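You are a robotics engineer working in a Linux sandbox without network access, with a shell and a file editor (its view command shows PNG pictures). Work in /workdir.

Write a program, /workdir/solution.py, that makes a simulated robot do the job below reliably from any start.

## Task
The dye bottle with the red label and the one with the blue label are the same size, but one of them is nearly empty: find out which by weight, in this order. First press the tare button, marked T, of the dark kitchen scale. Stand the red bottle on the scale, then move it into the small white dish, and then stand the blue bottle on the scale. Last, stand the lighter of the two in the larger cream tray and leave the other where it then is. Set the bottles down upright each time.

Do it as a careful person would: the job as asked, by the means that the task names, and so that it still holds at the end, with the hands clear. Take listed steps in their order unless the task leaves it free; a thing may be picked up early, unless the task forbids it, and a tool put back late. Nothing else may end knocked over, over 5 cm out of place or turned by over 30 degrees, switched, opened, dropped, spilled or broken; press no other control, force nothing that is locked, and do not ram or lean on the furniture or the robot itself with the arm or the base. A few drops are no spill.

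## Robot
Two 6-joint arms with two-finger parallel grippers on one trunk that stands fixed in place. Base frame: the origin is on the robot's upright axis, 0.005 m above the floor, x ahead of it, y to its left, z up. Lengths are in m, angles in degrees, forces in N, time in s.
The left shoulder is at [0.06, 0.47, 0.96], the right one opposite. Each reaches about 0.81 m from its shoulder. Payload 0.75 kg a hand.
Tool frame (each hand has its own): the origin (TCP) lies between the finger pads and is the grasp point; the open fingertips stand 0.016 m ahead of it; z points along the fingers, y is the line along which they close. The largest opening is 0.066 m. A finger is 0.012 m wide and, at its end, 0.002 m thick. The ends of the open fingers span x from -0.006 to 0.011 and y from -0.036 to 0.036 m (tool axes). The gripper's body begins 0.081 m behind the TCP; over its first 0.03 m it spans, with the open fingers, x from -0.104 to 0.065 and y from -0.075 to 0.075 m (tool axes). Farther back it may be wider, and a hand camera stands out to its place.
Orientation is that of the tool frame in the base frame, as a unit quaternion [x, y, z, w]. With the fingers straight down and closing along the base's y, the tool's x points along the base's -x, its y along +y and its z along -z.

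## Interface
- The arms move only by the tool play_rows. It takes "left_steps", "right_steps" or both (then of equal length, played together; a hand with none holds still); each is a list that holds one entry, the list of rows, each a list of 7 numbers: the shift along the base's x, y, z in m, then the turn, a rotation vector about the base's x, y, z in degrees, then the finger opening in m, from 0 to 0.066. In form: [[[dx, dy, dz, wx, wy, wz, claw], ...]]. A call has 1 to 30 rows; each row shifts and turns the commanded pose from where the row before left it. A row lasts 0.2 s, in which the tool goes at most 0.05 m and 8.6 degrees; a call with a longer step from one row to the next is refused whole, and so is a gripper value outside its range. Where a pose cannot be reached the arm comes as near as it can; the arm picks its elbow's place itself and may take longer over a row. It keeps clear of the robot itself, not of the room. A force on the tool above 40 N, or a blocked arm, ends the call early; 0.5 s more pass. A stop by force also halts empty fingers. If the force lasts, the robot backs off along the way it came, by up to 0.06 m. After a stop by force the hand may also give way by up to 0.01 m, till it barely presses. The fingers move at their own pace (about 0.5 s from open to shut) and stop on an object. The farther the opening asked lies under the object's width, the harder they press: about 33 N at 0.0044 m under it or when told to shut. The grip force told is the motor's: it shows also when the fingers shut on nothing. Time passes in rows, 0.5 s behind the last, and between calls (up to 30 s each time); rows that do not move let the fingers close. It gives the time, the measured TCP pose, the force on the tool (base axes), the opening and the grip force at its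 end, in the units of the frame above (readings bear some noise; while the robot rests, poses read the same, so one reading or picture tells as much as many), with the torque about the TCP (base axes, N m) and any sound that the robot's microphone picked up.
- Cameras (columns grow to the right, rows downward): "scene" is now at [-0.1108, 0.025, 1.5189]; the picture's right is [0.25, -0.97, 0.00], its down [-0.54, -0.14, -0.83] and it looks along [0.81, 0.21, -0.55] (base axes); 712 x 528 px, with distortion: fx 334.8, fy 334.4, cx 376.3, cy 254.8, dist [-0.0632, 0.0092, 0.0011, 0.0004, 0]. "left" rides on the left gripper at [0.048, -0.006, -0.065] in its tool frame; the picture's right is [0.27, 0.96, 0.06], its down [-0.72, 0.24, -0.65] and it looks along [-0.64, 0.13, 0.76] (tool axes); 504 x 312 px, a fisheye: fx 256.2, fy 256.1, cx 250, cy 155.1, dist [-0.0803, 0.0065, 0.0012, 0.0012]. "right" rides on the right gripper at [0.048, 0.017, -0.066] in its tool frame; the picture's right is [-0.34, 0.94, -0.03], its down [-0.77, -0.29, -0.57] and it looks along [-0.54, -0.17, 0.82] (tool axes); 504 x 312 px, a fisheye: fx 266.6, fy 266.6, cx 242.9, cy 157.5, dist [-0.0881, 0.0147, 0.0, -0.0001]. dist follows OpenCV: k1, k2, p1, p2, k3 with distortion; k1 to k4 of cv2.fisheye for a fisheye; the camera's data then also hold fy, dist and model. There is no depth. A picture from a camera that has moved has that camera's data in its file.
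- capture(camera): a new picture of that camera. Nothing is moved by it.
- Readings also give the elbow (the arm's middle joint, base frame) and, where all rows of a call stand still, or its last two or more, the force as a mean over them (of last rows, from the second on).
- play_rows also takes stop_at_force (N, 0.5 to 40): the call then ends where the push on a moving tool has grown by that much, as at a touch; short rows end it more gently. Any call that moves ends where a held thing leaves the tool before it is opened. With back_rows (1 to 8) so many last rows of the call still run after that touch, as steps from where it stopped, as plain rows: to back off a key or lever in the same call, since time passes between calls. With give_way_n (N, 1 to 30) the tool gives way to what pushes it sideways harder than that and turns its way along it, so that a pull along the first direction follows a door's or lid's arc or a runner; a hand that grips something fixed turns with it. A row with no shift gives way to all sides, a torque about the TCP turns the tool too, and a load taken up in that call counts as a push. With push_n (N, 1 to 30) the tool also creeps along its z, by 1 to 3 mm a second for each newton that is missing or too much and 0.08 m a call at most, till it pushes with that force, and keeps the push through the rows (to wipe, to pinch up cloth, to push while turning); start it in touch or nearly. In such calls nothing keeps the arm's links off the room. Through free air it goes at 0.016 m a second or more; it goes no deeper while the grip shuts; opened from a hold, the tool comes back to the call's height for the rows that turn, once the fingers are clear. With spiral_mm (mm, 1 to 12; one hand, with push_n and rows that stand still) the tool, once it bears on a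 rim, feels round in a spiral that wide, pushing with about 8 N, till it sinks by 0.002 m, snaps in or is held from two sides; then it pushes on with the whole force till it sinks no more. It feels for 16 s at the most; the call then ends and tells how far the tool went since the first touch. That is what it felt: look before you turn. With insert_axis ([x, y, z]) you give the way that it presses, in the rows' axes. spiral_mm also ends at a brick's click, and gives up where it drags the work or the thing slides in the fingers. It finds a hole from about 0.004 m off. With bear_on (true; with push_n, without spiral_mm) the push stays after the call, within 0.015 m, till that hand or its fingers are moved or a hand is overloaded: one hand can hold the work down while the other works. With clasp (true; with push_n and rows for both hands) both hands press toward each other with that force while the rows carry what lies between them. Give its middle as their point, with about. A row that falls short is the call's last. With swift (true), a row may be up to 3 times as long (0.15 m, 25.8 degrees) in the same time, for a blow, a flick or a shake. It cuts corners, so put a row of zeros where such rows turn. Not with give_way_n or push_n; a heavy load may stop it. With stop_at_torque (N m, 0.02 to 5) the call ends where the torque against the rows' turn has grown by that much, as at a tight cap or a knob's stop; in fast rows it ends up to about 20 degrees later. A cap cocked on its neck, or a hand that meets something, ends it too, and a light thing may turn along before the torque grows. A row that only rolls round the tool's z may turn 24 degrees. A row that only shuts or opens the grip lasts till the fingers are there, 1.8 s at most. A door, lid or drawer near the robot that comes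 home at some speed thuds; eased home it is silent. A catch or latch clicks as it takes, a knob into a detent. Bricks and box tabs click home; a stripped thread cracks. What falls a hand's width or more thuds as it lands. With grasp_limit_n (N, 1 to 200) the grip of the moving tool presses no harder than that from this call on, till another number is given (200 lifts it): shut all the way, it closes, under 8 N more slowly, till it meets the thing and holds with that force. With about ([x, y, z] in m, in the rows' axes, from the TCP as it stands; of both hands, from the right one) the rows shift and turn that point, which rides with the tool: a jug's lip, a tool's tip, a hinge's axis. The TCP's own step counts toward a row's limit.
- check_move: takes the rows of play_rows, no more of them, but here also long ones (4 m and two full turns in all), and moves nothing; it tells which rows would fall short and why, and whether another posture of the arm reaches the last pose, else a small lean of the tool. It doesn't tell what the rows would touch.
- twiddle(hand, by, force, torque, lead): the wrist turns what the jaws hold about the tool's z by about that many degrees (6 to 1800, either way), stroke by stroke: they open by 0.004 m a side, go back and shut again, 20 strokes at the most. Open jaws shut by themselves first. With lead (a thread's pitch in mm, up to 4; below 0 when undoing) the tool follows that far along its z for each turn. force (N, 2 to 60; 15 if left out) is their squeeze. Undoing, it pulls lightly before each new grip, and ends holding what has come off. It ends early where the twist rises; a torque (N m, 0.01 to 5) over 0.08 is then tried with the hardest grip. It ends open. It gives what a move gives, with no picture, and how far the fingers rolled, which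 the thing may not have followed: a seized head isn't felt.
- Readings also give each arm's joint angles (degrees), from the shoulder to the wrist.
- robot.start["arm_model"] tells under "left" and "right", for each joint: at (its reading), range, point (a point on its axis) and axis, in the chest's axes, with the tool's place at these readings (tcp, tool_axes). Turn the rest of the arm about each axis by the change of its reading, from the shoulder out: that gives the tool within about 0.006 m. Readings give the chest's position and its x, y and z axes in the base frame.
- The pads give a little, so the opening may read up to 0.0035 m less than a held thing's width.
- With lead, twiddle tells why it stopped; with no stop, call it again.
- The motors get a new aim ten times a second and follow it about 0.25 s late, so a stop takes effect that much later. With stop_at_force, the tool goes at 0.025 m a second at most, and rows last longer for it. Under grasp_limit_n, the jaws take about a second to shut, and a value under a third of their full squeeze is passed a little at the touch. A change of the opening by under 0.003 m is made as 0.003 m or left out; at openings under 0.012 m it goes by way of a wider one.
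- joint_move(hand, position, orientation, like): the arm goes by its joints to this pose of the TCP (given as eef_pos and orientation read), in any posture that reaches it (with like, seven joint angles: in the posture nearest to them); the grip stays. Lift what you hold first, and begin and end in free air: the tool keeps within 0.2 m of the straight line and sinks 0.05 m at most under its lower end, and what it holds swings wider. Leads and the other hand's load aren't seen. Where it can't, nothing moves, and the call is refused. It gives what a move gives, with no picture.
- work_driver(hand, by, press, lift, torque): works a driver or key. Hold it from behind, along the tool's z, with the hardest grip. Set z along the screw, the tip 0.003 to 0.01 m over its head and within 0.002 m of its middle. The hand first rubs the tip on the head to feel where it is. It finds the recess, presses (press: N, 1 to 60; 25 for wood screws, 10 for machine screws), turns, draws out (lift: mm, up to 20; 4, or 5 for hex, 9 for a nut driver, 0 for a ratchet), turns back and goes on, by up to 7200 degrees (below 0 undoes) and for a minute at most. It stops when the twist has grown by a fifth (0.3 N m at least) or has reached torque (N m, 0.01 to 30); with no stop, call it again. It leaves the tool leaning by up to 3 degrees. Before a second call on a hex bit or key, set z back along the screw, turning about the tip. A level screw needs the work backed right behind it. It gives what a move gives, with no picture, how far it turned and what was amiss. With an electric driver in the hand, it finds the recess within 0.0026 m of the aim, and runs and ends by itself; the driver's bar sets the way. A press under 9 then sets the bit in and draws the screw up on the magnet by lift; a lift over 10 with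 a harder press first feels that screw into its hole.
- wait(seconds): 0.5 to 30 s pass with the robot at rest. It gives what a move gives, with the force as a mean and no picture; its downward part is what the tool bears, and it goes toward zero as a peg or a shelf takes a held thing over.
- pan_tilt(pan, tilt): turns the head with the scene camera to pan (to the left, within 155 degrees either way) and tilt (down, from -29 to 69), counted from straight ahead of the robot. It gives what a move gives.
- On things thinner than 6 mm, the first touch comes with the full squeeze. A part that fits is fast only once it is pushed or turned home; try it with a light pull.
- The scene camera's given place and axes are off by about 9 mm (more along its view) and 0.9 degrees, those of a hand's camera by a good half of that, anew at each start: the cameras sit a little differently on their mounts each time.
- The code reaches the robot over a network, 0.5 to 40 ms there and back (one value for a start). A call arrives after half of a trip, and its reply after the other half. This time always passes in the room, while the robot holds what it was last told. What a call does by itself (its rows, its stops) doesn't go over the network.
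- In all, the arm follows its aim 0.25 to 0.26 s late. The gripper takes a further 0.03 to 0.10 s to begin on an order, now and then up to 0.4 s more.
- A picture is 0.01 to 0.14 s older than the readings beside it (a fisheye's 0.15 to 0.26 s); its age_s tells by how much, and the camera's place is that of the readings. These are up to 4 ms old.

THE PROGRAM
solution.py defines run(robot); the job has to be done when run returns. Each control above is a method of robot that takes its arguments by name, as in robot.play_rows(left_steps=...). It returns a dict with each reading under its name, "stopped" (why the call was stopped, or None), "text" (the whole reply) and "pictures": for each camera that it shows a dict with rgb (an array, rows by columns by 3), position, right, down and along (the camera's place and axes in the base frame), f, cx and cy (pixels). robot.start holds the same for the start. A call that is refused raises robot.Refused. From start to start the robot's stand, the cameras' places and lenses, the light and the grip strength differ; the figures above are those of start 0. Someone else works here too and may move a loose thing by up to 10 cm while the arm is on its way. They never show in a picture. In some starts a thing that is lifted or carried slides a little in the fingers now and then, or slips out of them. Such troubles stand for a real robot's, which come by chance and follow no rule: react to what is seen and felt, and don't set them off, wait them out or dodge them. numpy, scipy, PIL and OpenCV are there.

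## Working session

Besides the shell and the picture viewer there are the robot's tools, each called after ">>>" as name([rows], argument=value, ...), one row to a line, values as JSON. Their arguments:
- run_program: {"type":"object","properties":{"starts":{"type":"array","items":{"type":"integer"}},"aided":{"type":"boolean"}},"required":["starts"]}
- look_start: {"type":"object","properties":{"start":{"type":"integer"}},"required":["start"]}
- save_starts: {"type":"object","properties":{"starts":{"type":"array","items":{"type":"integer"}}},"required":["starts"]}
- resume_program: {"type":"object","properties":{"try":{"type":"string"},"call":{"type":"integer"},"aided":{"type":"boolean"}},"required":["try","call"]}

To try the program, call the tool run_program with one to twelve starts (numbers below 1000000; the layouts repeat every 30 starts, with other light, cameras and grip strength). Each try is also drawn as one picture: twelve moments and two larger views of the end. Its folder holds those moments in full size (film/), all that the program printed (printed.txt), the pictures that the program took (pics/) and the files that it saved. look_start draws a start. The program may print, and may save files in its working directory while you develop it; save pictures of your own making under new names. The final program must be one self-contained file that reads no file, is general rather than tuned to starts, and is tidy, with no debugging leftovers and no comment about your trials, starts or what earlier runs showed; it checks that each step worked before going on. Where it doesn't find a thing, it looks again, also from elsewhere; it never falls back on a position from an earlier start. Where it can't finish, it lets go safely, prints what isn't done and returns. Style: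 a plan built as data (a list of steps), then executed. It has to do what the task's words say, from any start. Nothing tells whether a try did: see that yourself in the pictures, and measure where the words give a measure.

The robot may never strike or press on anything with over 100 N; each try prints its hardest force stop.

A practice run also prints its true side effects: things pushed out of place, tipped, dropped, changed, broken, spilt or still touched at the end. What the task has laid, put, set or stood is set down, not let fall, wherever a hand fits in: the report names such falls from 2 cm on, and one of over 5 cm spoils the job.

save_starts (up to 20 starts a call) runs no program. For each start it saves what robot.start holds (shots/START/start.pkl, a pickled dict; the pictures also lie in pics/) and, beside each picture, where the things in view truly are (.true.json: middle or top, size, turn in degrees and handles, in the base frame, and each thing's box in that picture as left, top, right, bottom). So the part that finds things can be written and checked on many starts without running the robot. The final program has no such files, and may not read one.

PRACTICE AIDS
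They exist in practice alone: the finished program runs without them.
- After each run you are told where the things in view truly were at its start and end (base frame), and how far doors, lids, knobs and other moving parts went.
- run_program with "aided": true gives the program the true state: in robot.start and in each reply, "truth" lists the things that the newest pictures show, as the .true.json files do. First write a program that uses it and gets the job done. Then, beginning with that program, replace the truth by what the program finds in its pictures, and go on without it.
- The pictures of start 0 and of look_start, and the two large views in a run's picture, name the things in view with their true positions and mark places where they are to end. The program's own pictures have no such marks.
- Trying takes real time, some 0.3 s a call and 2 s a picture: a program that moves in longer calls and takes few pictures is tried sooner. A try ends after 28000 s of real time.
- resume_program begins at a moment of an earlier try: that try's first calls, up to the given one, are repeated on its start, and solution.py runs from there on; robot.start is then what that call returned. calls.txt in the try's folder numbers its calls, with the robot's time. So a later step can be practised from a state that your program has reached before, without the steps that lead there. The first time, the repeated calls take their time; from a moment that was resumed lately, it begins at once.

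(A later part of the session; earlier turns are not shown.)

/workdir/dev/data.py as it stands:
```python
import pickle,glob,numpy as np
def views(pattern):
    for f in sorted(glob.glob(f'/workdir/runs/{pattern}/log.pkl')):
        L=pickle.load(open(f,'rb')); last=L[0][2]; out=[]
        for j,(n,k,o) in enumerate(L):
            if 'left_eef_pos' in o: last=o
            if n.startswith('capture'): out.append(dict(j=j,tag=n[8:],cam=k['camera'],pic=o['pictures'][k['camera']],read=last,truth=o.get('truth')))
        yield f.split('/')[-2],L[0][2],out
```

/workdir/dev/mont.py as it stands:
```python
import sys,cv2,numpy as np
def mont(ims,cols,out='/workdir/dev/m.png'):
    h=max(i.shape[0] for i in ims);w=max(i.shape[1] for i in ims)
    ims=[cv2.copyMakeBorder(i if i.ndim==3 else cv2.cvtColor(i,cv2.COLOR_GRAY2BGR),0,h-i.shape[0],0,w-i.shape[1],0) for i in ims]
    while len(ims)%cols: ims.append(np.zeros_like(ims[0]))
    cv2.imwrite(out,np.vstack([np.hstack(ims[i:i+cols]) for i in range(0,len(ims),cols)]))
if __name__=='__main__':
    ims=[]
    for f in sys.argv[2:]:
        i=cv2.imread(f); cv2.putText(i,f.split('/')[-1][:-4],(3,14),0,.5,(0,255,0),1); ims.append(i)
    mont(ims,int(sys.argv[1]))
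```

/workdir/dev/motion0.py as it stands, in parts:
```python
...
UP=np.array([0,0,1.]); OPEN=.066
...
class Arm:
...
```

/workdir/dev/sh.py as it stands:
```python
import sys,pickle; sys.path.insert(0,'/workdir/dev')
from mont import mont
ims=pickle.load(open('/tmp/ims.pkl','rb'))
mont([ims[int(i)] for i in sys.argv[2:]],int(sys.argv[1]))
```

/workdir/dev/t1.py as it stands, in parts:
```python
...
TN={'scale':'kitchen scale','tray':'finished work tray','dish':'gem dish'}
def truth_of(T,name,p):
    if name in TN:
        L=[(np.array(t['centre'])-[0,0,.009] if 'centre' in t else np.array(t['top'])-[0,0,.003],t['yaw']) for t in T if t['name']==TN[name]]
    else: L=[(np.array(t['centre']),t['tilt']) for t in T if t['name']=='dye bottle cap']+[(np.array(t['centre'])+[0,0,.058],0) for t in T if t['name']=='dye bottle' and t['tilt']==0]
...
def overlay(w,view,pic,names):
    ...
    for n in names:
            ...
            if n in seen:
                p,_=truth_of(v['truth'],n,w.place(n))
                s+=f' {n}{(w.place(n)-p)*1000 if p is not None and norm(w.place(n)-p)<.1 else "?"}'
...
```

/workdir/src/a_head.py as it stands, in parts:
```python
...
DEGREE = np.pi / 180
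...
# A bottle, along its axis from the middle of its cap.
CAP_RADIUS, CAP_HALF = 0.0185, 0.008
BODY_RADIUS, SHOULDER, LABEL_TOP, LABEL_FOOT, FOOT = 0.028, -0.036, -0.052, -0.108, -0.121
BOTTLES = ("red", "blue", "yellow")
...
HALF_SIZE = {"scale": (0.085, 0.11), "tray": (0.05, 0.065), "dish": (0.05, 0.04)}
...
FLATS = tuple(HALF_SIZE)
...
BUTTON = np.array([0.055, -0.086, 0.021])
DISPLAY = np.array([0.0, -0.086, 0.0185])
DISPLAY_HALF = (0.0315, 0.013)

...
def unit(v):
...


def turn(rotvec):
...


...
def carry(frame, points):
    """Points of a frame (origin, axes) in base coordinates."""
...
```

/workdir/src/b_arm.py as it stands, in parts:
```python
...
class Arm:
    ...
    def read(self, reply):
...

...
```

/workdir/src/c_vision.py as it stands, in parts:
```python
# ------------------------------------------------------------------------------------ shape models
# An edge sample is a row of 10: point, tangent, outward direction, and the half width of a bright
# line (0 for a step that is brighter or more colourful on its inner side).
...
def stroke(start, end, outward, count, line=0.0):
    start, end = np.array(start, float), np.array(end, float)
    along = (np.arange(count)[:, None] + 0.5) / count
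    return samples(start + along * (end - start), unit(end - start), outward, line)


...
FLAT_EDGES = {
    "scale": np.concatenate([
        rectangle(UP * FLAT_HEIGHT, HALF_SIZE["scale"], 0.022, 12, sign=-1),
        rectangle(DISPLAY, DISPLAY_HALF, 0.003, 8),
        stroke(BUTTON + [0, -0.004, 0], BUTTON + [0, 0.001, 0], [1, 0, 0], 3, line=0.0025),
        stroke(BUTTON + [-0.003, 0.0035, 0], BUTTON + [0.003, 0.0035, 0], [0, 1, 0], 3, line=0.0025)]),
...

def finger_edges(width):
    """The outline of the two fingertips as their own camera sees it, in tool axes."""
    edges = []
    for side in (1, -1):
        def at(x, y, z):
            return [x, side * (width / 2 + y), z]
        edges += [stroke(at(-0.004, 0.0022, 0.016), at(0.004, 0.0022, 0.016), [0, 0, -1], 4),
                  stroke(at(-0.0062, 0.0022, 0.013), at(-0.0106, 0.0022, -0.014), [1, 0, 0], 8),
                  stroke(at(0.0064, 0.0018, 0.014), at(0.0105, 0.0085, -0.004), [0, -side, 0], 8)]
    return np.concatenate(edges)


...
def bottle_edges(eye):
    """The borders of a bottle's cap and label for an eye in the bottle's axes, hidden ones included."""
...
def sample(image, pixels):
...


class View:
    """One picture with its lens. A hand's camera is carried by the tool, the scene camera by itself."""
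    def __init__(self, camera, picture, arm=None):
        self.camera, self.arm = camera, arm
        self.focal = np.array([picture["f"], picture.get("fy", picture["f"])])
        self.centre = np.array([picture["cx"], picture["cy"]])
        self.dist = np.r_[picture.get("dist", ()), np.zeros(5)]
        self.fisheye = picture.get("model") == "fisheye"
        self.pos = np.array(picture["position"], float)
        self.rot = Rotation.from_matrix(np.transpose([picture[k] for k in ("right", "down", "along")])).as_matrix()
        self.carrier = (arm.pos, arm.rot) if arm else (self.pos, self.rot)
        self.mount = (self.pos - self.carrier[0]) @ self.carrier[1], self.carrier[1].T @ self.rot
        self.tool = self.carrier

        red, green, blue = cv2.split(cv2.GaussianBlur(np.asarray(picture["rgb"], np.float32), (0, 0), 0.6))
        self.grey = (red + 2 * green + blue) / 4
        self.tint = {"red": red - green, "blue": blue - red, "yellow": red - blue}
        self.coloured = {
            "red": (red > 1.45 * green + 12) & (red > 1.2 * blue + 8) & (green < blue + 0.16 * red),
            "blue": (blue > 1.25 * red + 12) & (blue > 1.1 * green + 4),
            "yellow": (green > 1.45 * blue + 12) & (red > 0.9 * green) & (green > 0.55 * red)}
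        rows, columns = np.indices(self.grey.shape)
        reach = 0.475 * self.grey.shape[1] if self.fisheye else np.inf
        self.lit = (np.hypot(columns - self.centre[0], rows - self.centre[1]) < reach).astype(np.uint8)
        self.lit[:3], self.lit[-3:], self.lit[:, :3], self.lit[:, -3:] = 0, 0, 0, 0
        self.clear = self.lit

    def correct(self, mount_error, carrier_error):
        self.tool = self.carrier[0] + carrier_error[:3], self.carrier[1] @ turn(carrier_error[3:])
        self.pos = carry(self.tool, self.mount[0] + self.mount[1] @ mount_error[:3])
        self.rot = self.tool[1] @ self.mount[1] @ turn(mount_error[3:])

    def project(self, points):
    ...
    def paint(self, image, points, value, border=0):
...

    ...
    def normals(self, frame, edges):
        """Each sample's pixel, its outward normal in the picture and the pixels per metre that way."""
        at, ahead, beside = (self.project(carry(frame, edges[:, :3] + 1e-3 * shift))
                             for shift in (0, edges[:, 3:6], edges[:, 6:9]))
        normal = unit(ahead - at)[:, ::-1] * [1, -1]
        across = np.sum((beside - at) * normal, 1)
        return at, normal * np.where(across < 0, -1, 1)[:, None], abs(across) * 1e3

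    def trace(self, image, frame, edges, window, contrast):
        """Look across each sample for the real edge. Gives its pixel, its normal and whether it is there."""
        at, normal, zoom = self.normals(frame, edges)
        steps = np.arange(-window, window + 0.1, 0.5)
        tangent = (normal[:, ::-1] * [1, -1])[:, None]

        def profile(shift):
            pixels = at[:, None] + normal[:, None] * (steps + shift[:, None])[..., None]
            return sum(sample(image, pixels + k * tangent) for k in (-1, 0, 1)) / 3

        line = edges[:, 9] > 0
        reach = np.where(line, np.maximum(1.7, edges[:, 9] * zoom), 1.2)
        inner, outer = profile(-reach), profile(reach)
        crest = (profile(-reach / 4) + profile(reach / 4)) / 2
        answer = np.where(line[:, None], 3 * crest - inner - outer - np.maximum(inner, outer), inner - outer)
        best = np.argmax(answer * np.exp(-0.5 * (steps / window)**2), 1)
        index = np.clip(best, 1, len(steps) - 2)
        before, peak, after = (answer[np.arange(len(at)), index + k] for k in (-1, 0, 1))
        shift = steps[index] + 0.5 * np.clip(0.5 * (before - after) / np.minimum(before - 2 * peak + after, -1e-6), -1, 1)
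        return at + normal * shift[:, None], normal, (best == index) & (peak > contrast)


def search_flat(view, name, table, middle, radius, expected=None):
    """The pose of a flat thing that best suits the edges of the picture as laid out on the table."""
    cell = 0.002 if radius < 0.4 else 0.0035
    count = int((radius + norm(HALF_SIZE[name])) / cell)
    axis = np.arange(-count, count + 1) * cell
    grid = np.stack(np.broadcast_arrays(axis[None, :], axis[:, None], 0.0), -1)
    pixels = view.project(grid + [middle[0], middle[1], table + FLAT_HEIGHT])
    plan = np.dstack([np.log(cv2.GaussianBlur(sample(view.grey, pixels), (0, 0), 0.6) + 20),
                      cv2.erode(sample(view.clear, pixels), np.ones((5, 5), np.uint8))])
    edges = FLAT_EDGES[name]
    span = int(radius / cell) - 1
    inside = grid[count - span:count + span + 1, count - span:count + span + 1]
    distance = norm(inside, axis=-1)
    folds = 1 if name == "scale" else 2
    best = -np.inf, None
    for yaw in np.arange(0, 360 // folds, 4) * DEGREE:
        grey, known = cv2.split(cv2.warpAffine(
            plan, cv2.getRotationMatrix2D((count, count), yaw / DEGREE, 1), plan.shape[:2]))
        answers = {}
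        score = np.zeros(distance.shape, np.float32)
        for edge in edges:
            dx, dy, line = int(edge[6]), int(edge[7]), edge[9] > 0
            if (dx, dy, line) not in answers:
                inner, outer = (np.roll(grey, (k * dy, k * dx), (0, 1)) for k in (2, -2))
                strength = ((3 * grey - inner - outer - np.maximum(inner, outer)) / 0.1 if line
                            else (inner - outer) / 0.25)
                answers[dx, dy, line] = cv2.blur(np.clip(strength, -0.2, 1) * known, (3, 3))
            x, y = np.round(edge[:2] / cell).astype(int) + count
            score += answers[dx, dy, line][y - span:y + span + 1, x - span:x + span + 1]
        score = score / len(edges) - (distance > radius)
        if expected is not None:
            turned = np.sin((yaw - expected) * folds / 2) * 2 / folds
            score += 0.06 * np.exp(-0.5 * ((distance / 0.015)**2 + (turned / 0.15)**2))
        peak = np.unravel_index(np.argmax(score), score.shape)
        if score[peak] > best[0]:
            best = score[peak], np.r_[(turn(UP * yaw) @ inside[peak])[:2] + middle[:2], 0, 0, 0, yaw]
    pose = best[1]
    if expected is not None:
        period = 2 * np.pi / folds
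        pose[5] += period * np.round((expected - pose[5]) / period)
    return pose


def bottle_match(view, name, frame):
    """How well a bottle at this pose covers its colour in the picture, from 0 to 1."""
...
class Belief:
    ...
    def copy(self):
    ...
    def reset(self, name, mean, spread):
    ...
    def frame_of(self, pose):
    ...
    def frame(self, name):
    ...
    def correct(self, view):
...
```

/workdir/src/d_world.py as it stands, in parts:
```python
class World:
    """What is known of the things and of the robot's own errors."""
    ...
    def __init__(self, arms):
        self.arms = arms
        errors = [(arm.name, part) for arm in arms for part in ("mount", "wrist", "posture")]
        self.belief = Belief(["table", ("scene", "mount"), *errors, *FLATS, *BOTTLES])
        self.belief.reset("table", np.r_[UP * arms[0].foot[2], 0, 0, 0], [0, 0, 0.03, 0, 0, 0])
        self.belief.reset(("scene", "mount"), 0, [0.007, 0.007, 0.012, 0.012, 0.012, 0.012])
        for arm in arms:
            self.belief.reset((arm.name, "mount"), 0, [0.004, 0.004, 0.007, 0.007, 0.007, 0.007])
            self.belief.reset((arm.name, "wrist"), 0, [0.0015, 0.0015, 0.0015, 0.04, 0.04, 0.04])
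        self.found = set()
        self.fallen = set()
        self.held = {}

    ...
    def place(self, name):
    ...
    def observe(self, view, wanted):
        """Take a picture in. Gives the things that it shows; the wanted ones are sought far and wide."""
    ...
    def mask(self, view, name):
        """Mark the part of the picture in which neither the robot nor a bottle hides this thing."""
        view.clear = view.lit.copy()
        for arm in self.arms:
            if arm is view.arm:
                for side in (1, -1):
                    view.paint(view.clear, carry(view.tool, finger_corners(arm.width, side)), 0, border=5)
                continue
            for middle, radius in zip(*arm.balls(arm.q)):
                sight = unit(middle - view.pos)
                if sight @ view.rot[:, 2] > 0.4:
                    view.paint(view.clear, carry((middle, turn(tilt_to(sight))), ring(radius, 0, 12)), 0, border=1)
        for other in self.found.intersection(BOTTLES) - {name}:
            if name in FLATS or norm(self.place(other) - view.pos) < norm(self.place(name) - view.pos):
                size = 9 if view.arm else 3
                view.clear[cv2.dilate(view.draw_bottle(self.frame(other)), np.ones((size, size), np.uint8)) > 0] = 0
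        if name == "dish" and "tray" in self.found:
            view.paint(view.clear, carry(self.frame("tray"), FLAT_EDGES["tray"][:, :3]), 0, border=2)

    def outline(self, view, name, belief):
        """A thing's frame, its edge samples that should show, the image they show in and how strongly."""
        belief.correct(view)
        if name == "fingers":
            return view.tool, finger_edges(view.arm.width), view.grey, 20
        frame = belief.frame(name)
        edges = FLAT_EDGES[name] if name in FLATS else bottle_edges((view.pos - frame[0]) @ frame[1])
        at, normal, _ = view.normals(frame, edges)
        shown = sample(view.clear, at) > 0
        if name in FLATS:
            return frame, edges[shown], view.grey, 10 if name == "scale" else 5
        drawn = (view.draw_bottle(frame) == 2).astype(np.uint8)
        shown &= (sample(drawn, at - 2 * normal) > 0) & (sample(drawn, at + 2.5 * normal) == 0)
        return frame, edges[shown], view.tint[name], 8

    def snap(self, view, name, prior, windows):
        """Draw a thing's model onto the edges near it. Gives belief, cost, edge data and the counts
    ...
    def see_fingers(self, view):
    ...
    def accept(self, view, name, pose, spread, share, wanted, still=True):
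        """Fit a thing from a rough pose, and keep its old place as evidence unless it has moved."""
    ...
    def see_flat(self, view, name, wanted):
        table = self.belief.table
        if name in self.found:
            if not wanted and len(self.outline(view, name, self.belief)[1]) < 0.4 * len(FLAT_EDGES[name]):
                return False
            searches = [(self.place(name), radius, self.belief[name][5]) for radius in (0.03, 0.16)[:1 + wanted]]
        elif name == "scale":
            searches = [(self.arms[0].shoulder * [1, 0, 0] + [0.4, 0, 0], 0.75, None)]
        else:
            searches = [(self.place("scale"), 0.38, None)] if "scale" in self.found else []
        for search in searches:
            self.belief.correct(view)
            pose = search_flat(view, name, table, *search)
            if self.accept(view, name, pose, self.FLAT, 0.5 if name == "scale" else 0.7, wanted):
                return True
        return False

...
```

View /workdir/dev/m.png

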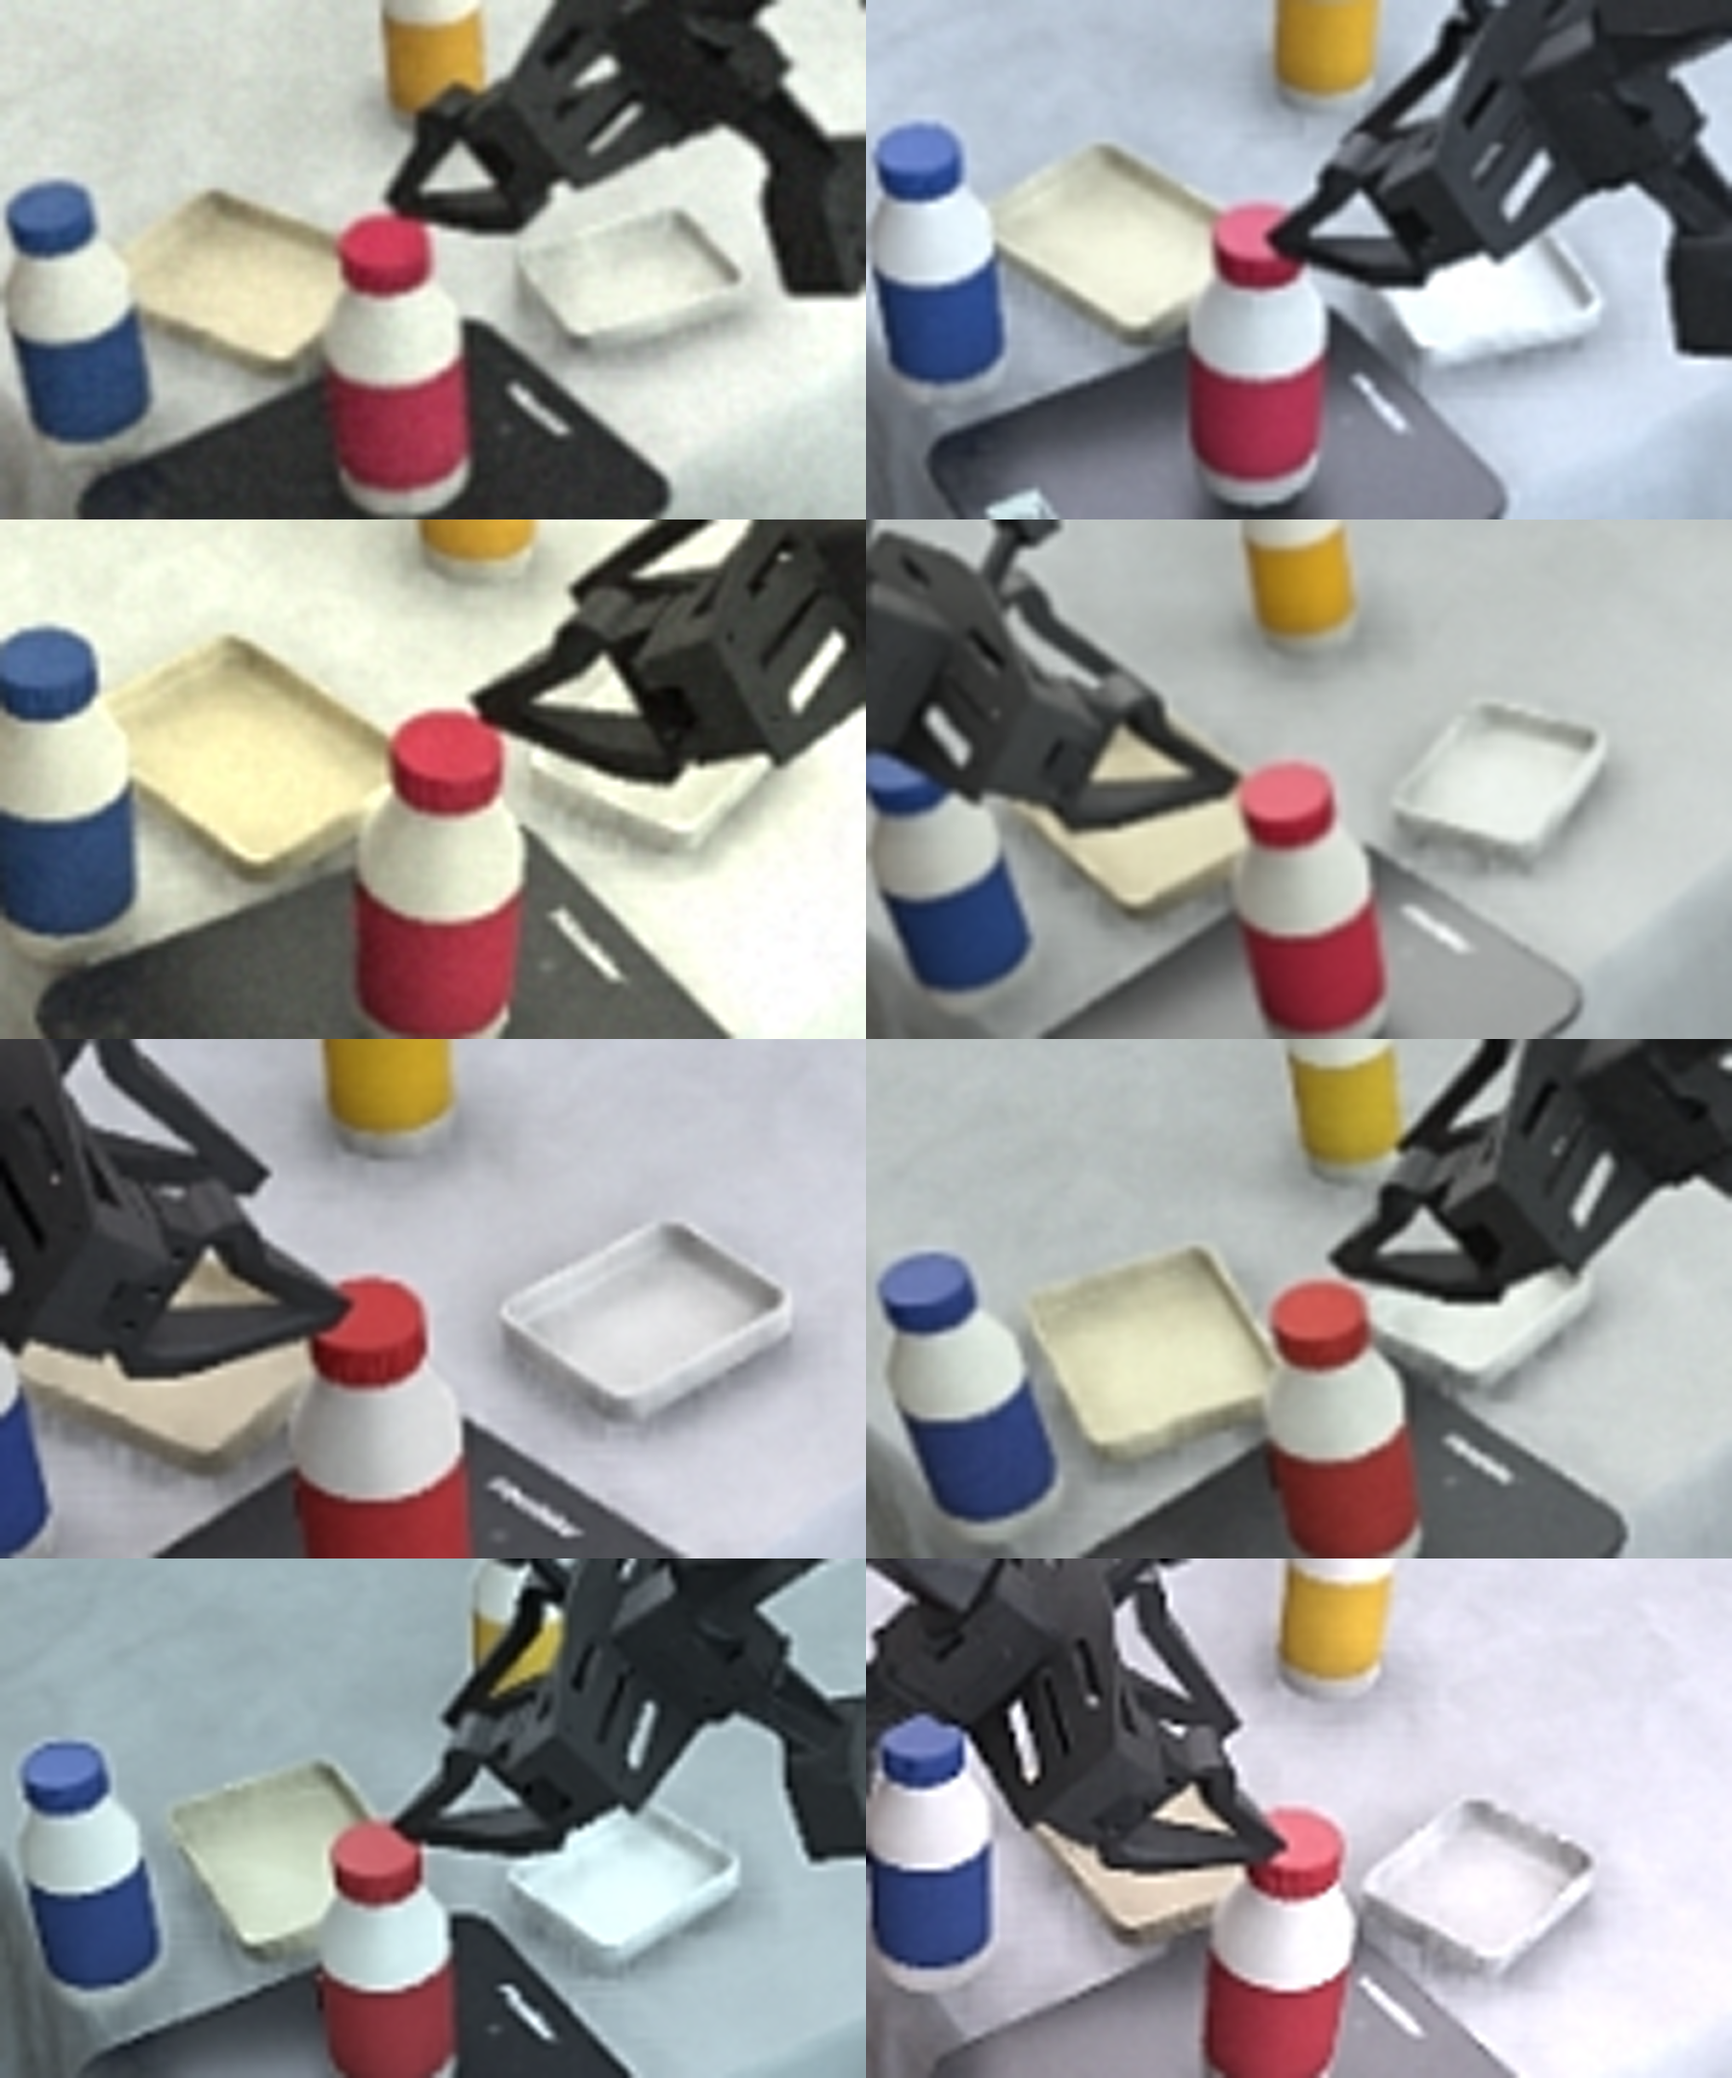

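```bash
cd /workdir && python3 - <<'E'
import re
s=open('src/c_vision.py').read()
a=s.index('# An edge sample is'); b=s.index('def finger_edges')
s=s[:a]+'''# An edge sample is a row of 9: its point, its tangent and the way to its darker or paler side.

def samples(points, tangent, outward):
    return np.column_stack(np.broadcast_arrays(points, tangent, outward))


def stroke(start, end, outward, count):
    start, end = np.array(start, float), np.array(end, float)
    along = (np.arange(count)[:, None] + 0.5) / count
    return samples(start + along * (end - start), unit(end - start), outward)


def sides(half, corner):
    """The straight sides of a rounded rectangle: their two ends and their outward normal."""
    for k, way in itertools.product((0, 1), (1, -1)):
        out, span = np.eye(3)[k] * way, np.eye(3)[1 - k] * (half[1 - k] - corner)
        yield out * half[k] + [-span, span], out


def flat_edges(name, eye):
    """For an eye in the thing's axes: the scale's outline and display, or the tops of the shaded walls."""
    edges = []
    for ends, out in sides(HALF_SIZE[name], 0.022 if name == "scale" else 0.012):
        outside = (eye - ends[0]) @ out > 0
        if name == "scale":
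            edges.append(stroke(*ends + out * P[0] + UP * (P[1] if outside else P[2]), -out, 12))
        elif outside:
            edges.append(stroke(*ends + out * P[3] + UP * P[4], out, 14))
        else:
            edges.append(stroke(*ends + out * P[5] + UP * P[6], -out, 14))
    if name == "scale":
        edges += [stroke(*ends + DISPLAY, out, 8) for ends, out in sides(DISPLAY_HALF, 0.003)]
    return np.concatenate(edges)


P = [0, 0.014, 0.018, 0, 0.017, -0.003, 0.017]


'''+s[b:]
a=s.index('        def profile(shift):'); b=s.index('        best = np.argmax(answer')
s=s[:a]+'''        def profile(shift):
            pixels = at[:, None] + normal[:, None] * (steps + shift)[:, None]
            return sum(sample(image, pixels + k * tangent) for k in (-1, 0, 1)) / 3

        answer = profile(-1.2) - profile(1.2)
'''+s[b:]
s=s.replace('at, normal, zoom = self.normals','at, normal = self.normals')
s=s.replace('''        """Each sample's pixel, its outward normal in the picture and the pixels per metre that way."""''','''        """Each sample's pixel and its outward normal in the picture."""''')
s=s.replace('[:, None], abs(across) * 1e3','[:, None]')
open('src/c_vision.py','w').write(s)
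s=open('src/d_world.py').read()
s=s.replace('''        edges = FLAT_EDGES[name] if name in FLATS else bottle_edges((view.pos - frame[0]) @ frame[1])
        at, normal, _ = ''','''        eye = (view.pos - frame[0]) @ frame[1]
        edges = flat_edges(name, eye) if name in FLATS else bottle_edges(eye)
        at, normal = ''')
open('src/d_world.py','w').write(s)
E
cat > dev/t3.py <<'E'
import t1
from t1 import *
from scipy.optimize import least_squares
np.set_printoptions(precision=2)
G=t1.__dict__
def merged(st,V):
    M={}
    for T in [st['truth']]+[v['truth'] for v in V]:
        for t in T:
            for n,k in TN.items():
                if t['name']==k and 'centre' in t: M.setdefault(n,t)
    return M
names='sOut sZn sZf rOut rZo rIn rZi dx dy dz dhx dhy capR capH bodyR lTop lFoot'.split()
x=np.array([0,.014,.018,0,.017,-.003,.017,0,-.086,.0185,.0315,.013,.0185,.008,.028,-.052,-.108])
xs=np.array([1,3,1,2,1,2,1,2,2,.5,2,2,.1,1,.5,5,5])*1e-3; x0=x.copy()
def setp(x):
    G['P']=x[:7]; G['DISPLAY']=x[7:10]; G['DISPLAY_HALF']=x[10:12]; G['CAP_RADIUS'],G['CAP_HALF'],G['BODY_RADIUS'],G['LABEL_TOP'],G['LABEL_FOOT']=x[12:]
D=[]
for run,st,V in views('008*'):
    M=merged(st,V)
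    for v in V:
        if v['tag'] in('lift','over','btn2','pre2'): continue
        arms={h:Arm(h,st) for h in('left','right')}
        for a in arms.values(): a.read(v['read'])
        w=World(list(arms.values())); view=View(v['cam'],v['pic'],arms.get(v['cam']))
        if view.arm: w.see_fingers(view)
        z=M['scale']['foot_top_z'][0]; w.belief.reset('table',np.r_[0,0,z,0,0,0],np.zeros(6))
        for h in arms: w.belief.reset((h,'wrist'),0,[.005]*3+[.05]*3)
        for n,t in M.items(): w.belief.reset(n,np.r_[t['centre'][:2],0,0,0,t['yaw']*DEGREE],np.zeros(6)); w.found.add(n)
        for t in v['truth']:
            if t['name']=='dye bottle cap':
                p=np.r_[t['centre']-UP*z,0,0,0]; sc={n:bottle_match(view,n,w.belief.frame_of(p)) for n in BOTTLES}; n=max(sc,key=sc.get)
                if sc[n]>.2: w.belief.reset(n,p,np.zeros(6)); w.found.add(n)
        w.found.discard('tray'); ok=[]
        for n in('red','blue','scale','yellow','dish','tray'):
            if n in w.found or n=='tray':
                w.belief.correct(view); w.mask(view,n)
                b,c,_,f,s=w.snap(view,n,w.belief,(4,3) if ok else (24,12,6,3) if view.arm else (10,6,3))
                if f>.6*s and f>15: w.belief=b; ok.append(n)
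        if len(ok)>=3: D.append((w,view,ok))
print(len(D))
for kind in ('all','scene','hand'):
  x=x0.copy()
  for it in range(3):
    H=np.diag(1/xs**2); g=(x0-x)/xs**2; R=[]
    for w,view,ok in D:
        if kind!='all' and (kind=='scene')!=(view.arm is None): continue
        setp(x); w.belief.correct(view); obs=[]
        for n in ok:
            w.mask(view,n); fr,e,im,c=w.outline(view,n,w.belief)
            if len(e)<5: continue
            px,nm,th=view.trace(im,fr,e,3,c); eye=(view.pos-fr[0])@fr[1]
            f=(lambda n=n,eye=eye: flat_edges(n,eye) if n in FLATS else bottle_edges(eye)); al=f()
            idx=[np.argmin(norm(al-k,axis=1)) for k in e[th]]; dP=[]
            for k in range(len(x)):
                setp(x+np.eye(len(x))[k]*1e-8); dP.append((f()-al)[idx,:3]*1e8)
            setp(x); obs.append((carry(fr,e[th,:3]),np.array(dP)@fr[1].T,px[th],nm[th]))
        Pw=np.concatenate([o[0] for o in obs]); dP=np.concatenate([o[1] for o in obs],1); px=np.concatenate([o[2] for o in obs]); nm=np.concatenate([o[3] for o in obs])
        res=lambda Q:((view.project(Q)-px)*nm).sum(1)
        r=res(Pw); A=np.transpose([(res(Pw+d*1e-6)-r)*1e6 for d in dP])
        m=w.belief[view.camera,'mount']; B=[]
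        for k in range(6):
            m[k]+=1e-6; w.belief.correct(view); B.append((res(Pw)-r)*1e6); m[k]-=1e-6
        B=np.transpose(B); W=1/np.sqrt(1+(r/.7)**2)/1.5; A*=W[:,None]; B*=W[:,None]; R.append(r); r=r*W
        Bi=np.linalg.pinv(B); m-=Bi@r; A2=A-B@(Bi@A); H+=A2.T@A2; g-=A2.T@r
    x=x+np.linalg.solve(H,g)
  print(kind,np.median(abs(np.concatenate(R))),{n:round(v*1000,1) for n,v in zip(names,x.tolist())})
E
cd dev && OMP_NUM_THREADS=1 python3 t3.py
```

```text
102
all 0.2130461707711306 {'sOut': -0.5, 'sZn': 11.9, 'sZf': 16.7, 'rOut': 0.2, 'rZo': 16.8, 'rIn': -2.9, 'rZi': 16.5, 'dx': -0.4, 'dy': -86.1, 'dz': 18.1, 'dhx': 30.4, 'dhy': 12.5, 'capR': 18.4, 'capH': 7.0, 'bodyR': 28.0, 'lTop': -46.5, 'lFoot': -104.7}
scene 0.16231173276900884 {'sOut': 0.7, 'sZn': 14.0, 'sZf': 15.6, 'rOut': 0.4, 'rZo': 16.8, 'rIn': -3.0, 'rZi': 16.8, 'dx': 0.2, 'dy': -86.0, 'dz': 18.5, 'dhx': 30.6, 'dhy': 12.6, 'capR': 18.1, 'capH': 6.6, 'bodyR': 27.3, 'lTop': -46.4, 'lFoot': -104.8}
hand 0.1800212636589964 {'sOut': -0.7, 'sZn': 12.4, 'sZf': 17.5, 'rOut': 0.3, 'rZo': 17.5, 'rIn': -2.9, 'rZi': 16.5, 'dx': -0.5, 'dy': -86.0, 'dz': 18.7, 'dhx': 30.3, 'dhy': 12.4, 'capR': 18.4, 'capH': 7.4, 'bodyR': 28.1, 'lTop': -47.2, 'lFoot': -104.7}
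```

```bash
cd /workdir && python3 - <<'E'
s=open('src/c_vision.py').read()
s=s.replace("*ends + out * P[0] + UP * (P[1] if outside else P[2]), -out, 12","*ends - out * 0.0005 + UP * (0.0125 if outside else 0.017), -out, 12")
s=s.replace("*ends + out * P[3] + UP * P[4], out, 14","*ends + UP * 0.017, out, 14")
s=s.replace("*ends + out * P[5] + UP * P[6], -out, 14","*ends - out * 0.003 + UP * 0.0167, -out, 14")
s=s.replace("P = [0, 0.014, 0.018, 0, 0.017, -0.003, 0.017]\n\n\n","")
a=s.index('    plan = np.dstack(['); b=s.index('        if expected is not None:\n            turned')
s=s[:a]+'''    plan = np.dstack([np.log(cv2.GaussianBlur(sample(view.grey, pixels), (0, 0), 0.6) + 20),
                      cv2.erode(sample(view.clear, pixels), np.ones((3, 3), np.uint8)),
                      sample(view.clear * view.cream, pixels)])
    span = int(radius / cell) - 1
    inside = np.s_[count - span:count + span + 1, count - span:count + span + 1]
    distance = norm(grid[inside], axis=-1)
    folds = 1 if name == "scale" else 2
    best = -np.inf, None
    for yaw in np.arange(0, 360 // folds, 4) * DEGREE:
        grey, known, cream = cv2.split(cv2.warpAffine(
            plan, cv2.getRotationMatrix2D((count, count), yaw / DEGREE, 1), plan.shape[:2]))
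        eye = (view.pos - [middle[0], middle[1], table]) @ turn(UP * yaw)
        edges = flat_edges(name, eye)
        answers = {}
        score = np.zeros(distance.shape, np.float32)
        for edge in edges:
            dx, dy = int(edge[6]), int(edge[7])
            if (dx, dy) not in answers:
                step = np.roll(grey, (dy, dx), (0, 1)) - np.roll(grey, (-dy, -dx), (0, 1))
                step *= 4 if name == "scale" else 12 * np.sign((eye[0] - axis) * dx + (eye[1] - axis[:, None]) * dy)
                answers[dx, dy] = np.where(known > 0.5, np.clip(step, -0.3, 1), 0.3)
            x, y = np.round(edge[:2] / cell).astype(int) + count
            score += answers[dx, dy][y - span:y + span + 1, x - span:x + span + 1]
        cream = cv2.blur(cream, tuple(int(2 * half / cell) for half in HALF_SIZE[name]))[inside]
        score = score / len(edges) + cream * (0.4 if name == "tray" else -0.4) - (distance > radius)
'''+s[b:]
s=s.replace("(turn(UP * yaw) @ inside[peak])","(turn(UP * yaw) @ grid[inside][peak])")
s=s.replace('''        self.clear = self.lit
''','''        self.clear = self.lit
        warmth, bright = np.log((red + green + 20) / (2 * blue + 20)), np.percentile(self.grey, 82)
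        warmth -= np.percentile(warmth[self.grey >= bright], 40)
        self.cream = (warmth > 0.1) & (warmth < 0.6) & (self.grey > 0.4 * bright)
''')
open('src/c_vision.py','w').write(s)
s=open('src/a_head.py').read()
s=s.replace("0.0185, 0.008\n","0.0184, 0.0074\n").replace("-0.036, -0.052, -0.108","-0.036, -0.0465, -0.1047").replace("-0.086, 0.0185]","-0.086, 0.0183]").replace("(0.0315, 0.013)","(0.0304, 0.0125)")
open('src/a_head.py','w').write(s)
s=open('src/d_world.py').read()
s=s.replace('''        if name == "dish" and "tray" in self.found:
            view.paint(view.clear, carry(self.frame("tray"), FLAT_EDGES["tray"][:, :3]), 0, border=2)
''','''        if name in ("tray", "dish") and "scale" in self.found:
            view.paint(view.clear, carry(self.frame("scale"), flat_edges("scale", UP)[:, :3]), 0, border=2)
''')
s=s.replace("0.4 * len(FLAT_EDGES[name])","24").replace("0, [0.0015, 0.0015, 0.0015, 0.04","0, [0.004, 0.004, 0.003, 0.04")
s=s.replace('''            if self.accept(view, name, pose, self.FLAT, 0.5''','''            inside = np.zeros_like(view.clear)
            view.paint(inside, carry(self.belief.frame_of(pose), flat_edges(name, UP)[:, :3]), 1)
            cream = np.sum(inside * view.clear * view.cream) > 0.5 * np.sum(inside * view.clear)
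            if cream == (name == "tray") and self.accept(view, name, pose, self.FLAT, 0.5''')
open('src/d_world.py','w').write(s)
s=open('dev/t1.py').read()
s=s.replace("p,_=truth_of(v['truth'],n,w.place(n))","p,_=truth_of(v['truth']+([t for u in V for t in u['truth']] if n in FLATS+('yellow',) else []),n,w.place(n))")
open('dev/t1.py','w').write(s)
E
cat > dev/t4.py <<'E'
from t1 import *
import glob,json,os
ims=[]
for d in sorted(glob.glob('/workdir/shots/*'),key=lambda d:int(os.path.basename(d))):
    if sys.argv[1:] and os.path.basename(d) not in sys.argv[1:]: continue
    st=pickle.load(open(d+'/start.pkl','rb')); T=[]
    for f in glob.glob(d+'/pics/*.true.json'):
        t=json.load(open(f)); T+=t if isinstance(t,list) else t['things']
    arms={h:Arm(h,st) for h in('left','right')}; w=World(list(arms.values())); t=time.time()
    view=View('scene',st['pictures']['scene']); seen=w.observe(view,FLATS+BOTTLES); s=''
    for n in FLATS+BOTTLES:
        if n in seen:
            p,_=truth_of(T,n,w.place(n)); s+=f' {n[0]}{((w.place(n)-p)*1000).round().astype(int) if p is not None else "?"}'
        else: s+=f' MISS-{n}'
    print(os.path.basename(d),f'{time.time()-t:.1f}',' '.join(s.split()),w.fallen or '')
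    ims.append(overlay(w,view,st['pictures']['scene'],list(seen))[200:800,400:1100])
pickle.dump(ims,open('/tmp/ims.pkl','wb'))
E
cd dev; export OMP_NUM_THREADS=1; python3 t4.py
```

```text
0 2.4 s[11 3 -4] t[13 1 -4] d[11 0 -4] r[11 1 -4] b[13 3 -4] y[241 187 -4] 
1 1.8 s[ 7 5 -7] t[ 6 3 -7] d[ 3 4 -7] r[ 5 5 -7] b[ 6 4 -7] y[ 4 4 -7] 
2 1.9 s[ -4 -13 13] t[ -2 -14 13] MISS-dish MISS-red b[ -2 -14 13] y[219 166 13] 
3 2.0 s[7 2 2] t[8 3 2] MISS-dish r[9 1 2] b[8 3 2] MISS-yellow 
4 2.0 s[-5 10 0] MISS-tray MISS-dish r[-2 11 1] b[-7 11 1] y[221 188 1] 
5 1.9 s[ 11 2 -18] t[ 10 0 -18] d[ 9 -2 -18] r[ 11 0 -18] b[ 13 2 -18] y[249 160 -18] 
6 1.9 s[ 19 -1 -17] t[ 21 -5 -17] MISS-dish r[ 17 -5 -18] b[ 23 -4 -17] y[253 173 -18] 
7 2.0 s[-11 3 -9] t[-12 3 -9] d[-335 269 -9] r[-11 1 -9] b[-11 4 -9] y[-9 2 -9] 
8 2.1 s[ -7 1 -11] t[ -7 -2 -11] MISS-dish r[ -6 0 -12] b[ -6 -1 -12] y[ -8 0 -12] 
9 2.1 s[-7 -4 4] t[-8 -5 4] MISS-dish r[-6 -5 5] b[-6 -4 5] y[280 -78 5] 
10 2.2 s[ -2 -11 12] t[ 0 -14 12] d[ -2 -14 12] r[ -5 -13 12] b[ 1 -11 12] y[ -1 -15 12] 
11 2.1 s[-7 15 -4] t[-6 14 -4] d[-5 14 -4] r[-5 13 -3] b[-6 15 -3] MISS-yellow 
12 2.1 s[ 6 0 -10] t[ 5 -1 -10] MISS-dish r[ 8 -3 -9] b[ 6 0 -9] MISS-yellow 
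13 3.2 s[ 3 -1 -9] t[ 4 -3 -9] d[-462 97 -9] MISS-red MISS-blue y[269 123 -8] 
14 2.1 s[ 5 -13 -1] t[ 5 -18 -1] d[-251 299 -1] r[ 5 -15 0] b[ 7 -15 0] y[ 5 -20 0] 
15 2.0 s[-5 -6 13] t[-2 -7 13] MISS-dish MISS-red b[-2 -7 13] y[230 162 13] 
16 2.3 s[ 2 -4 -3] t[ 4 -6 -3] d[ 1 -5 -3] MISS-red MISS-blue y[235 164 -2] 
17 2.4 s[ 10 -10 7] t[ 14 -14 7] d[ 9 -16 7] r[ 8 -12 8] b[ 14 -11 8] y[239 156 8] 
18 2.7 s[ 9 -7 9] t[10 -6 9] MISS-dish MISS-red b[ 9 -6 8] y[304 405 -97] {'yellow'}
19 2.5 s[6 6 4] t[7 5 4] MISS-dish MISS-red b[6 7 5] y[254 159 5] 
20 2.4 s[-14 10 10] t[-14 10 10] d[-15 10 10] r[-14 10 11] b[-12 9 11] y[-14 9 11] 
21 2.6 s[10 -9 3] t[ 14 -13 3] d[ 11 -11 3] MISS-red MISS-blue y[247 150 4] 
22 2.4 s[14 7 -9] t[13 6 -9] d[13 6 -9] r[13 6 -9] b[15 7 -9] y[247 175 -9] 
23 2.4 s[-1 5 14] t[ 1 4 14] MISS-dish MISS-red b[-1 3 14] y[253 151 14] 
24 2.2 s[-5 3 4] t[-3 1 4] d[-6 0 4] r[-7 0 5] b[-2 2 5] y[239 155 5] 
25 2.4 s[ 0 2 -3] t[ 0 2 -3] d[ 0 3 -3] MISS-red b[ 0 3 -3] y[237 165 -3] 
26 2.4 s[-6 4 0] t[-7 4 0] d[-422 67 0] MISS-red b[-6 4 0] y[258 139 0] 
27 2.4 s[ 18 12 -16] t[ 18 15 -16] MISS-dish r[ 22 14 -15] b[ 15 12 -15] y[256 186 -15] 
28 2.9 s[-6 -5 12] t[-4 -6 12] MISS-dish MISS-red b[-3 -5 13] y[225 164 13] 
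29 2.3 s[ 0 -4 -11] t[ 0 -5 -11] MISS-dish MISS-red b[ 1 -3 -11] y[245 161 -11] 
31 2.1 s[ 2 -15 -2] t[ 1 -16 -2] d[ -1 -16 -2] r[ 1 -15 -2] b[ 2 -17 -2] y[ -1 -17 -2] 
33 2.3 s[-3 -2 5] t[-2 -1 5] d[-2 -2 5] r[-2 -3 5] b[-4 -1 5] y[ 1 -1 5] 
39 1.9 s[-1 11 -6] t[ 0 10 -6] d[-301 441 -6] r[ 0 9 -6] b[ 0 11 -5] y[ 3 11 -6] 
42 2.3 s[ 12 -10 1] t[ 13 -10 1] MISS-dish r[ 13 -11 2] b[12 -9 2] MISS-yellow 
43 2.7 s[-13 3 1] MISS-tray d[-470 99 1] r[-13 2 2] MISS-blue y[251 128 1] 
44 2.3 s[-3 13 -9] t[-4 12 -9] d[-268 474 -9] r[-3 13 -8] b[-2 12 -8] y[-6 13 -8] 
48 2.8 s[-12 7 18] t[-11 3 18] MISS-dish MISS-red b[-10 4 18] MISS-yellow 
63 2.7 s[-4 11 -6] t[-4 12 -6] MISS-dish r[-4 10 -6] b[-4 11 -6] y[ 301 444 -105] {'yellow'}
78 3.5 s[14 4 -5] t[15 4 -5] MISS-dish MISS-red b[15 5 -5] MISS-yellow 
108 2.8 s[ -2 -17 -5] t[ -3 -23 -5] MISS-dish MISS-red b[ 1 -23 -5] MISS-yellow 
```

```bash
cd /workdir && python3 dev/sh.py 3 2 4 7 13 18 21 26 14 37
```

```text
(no output)
```

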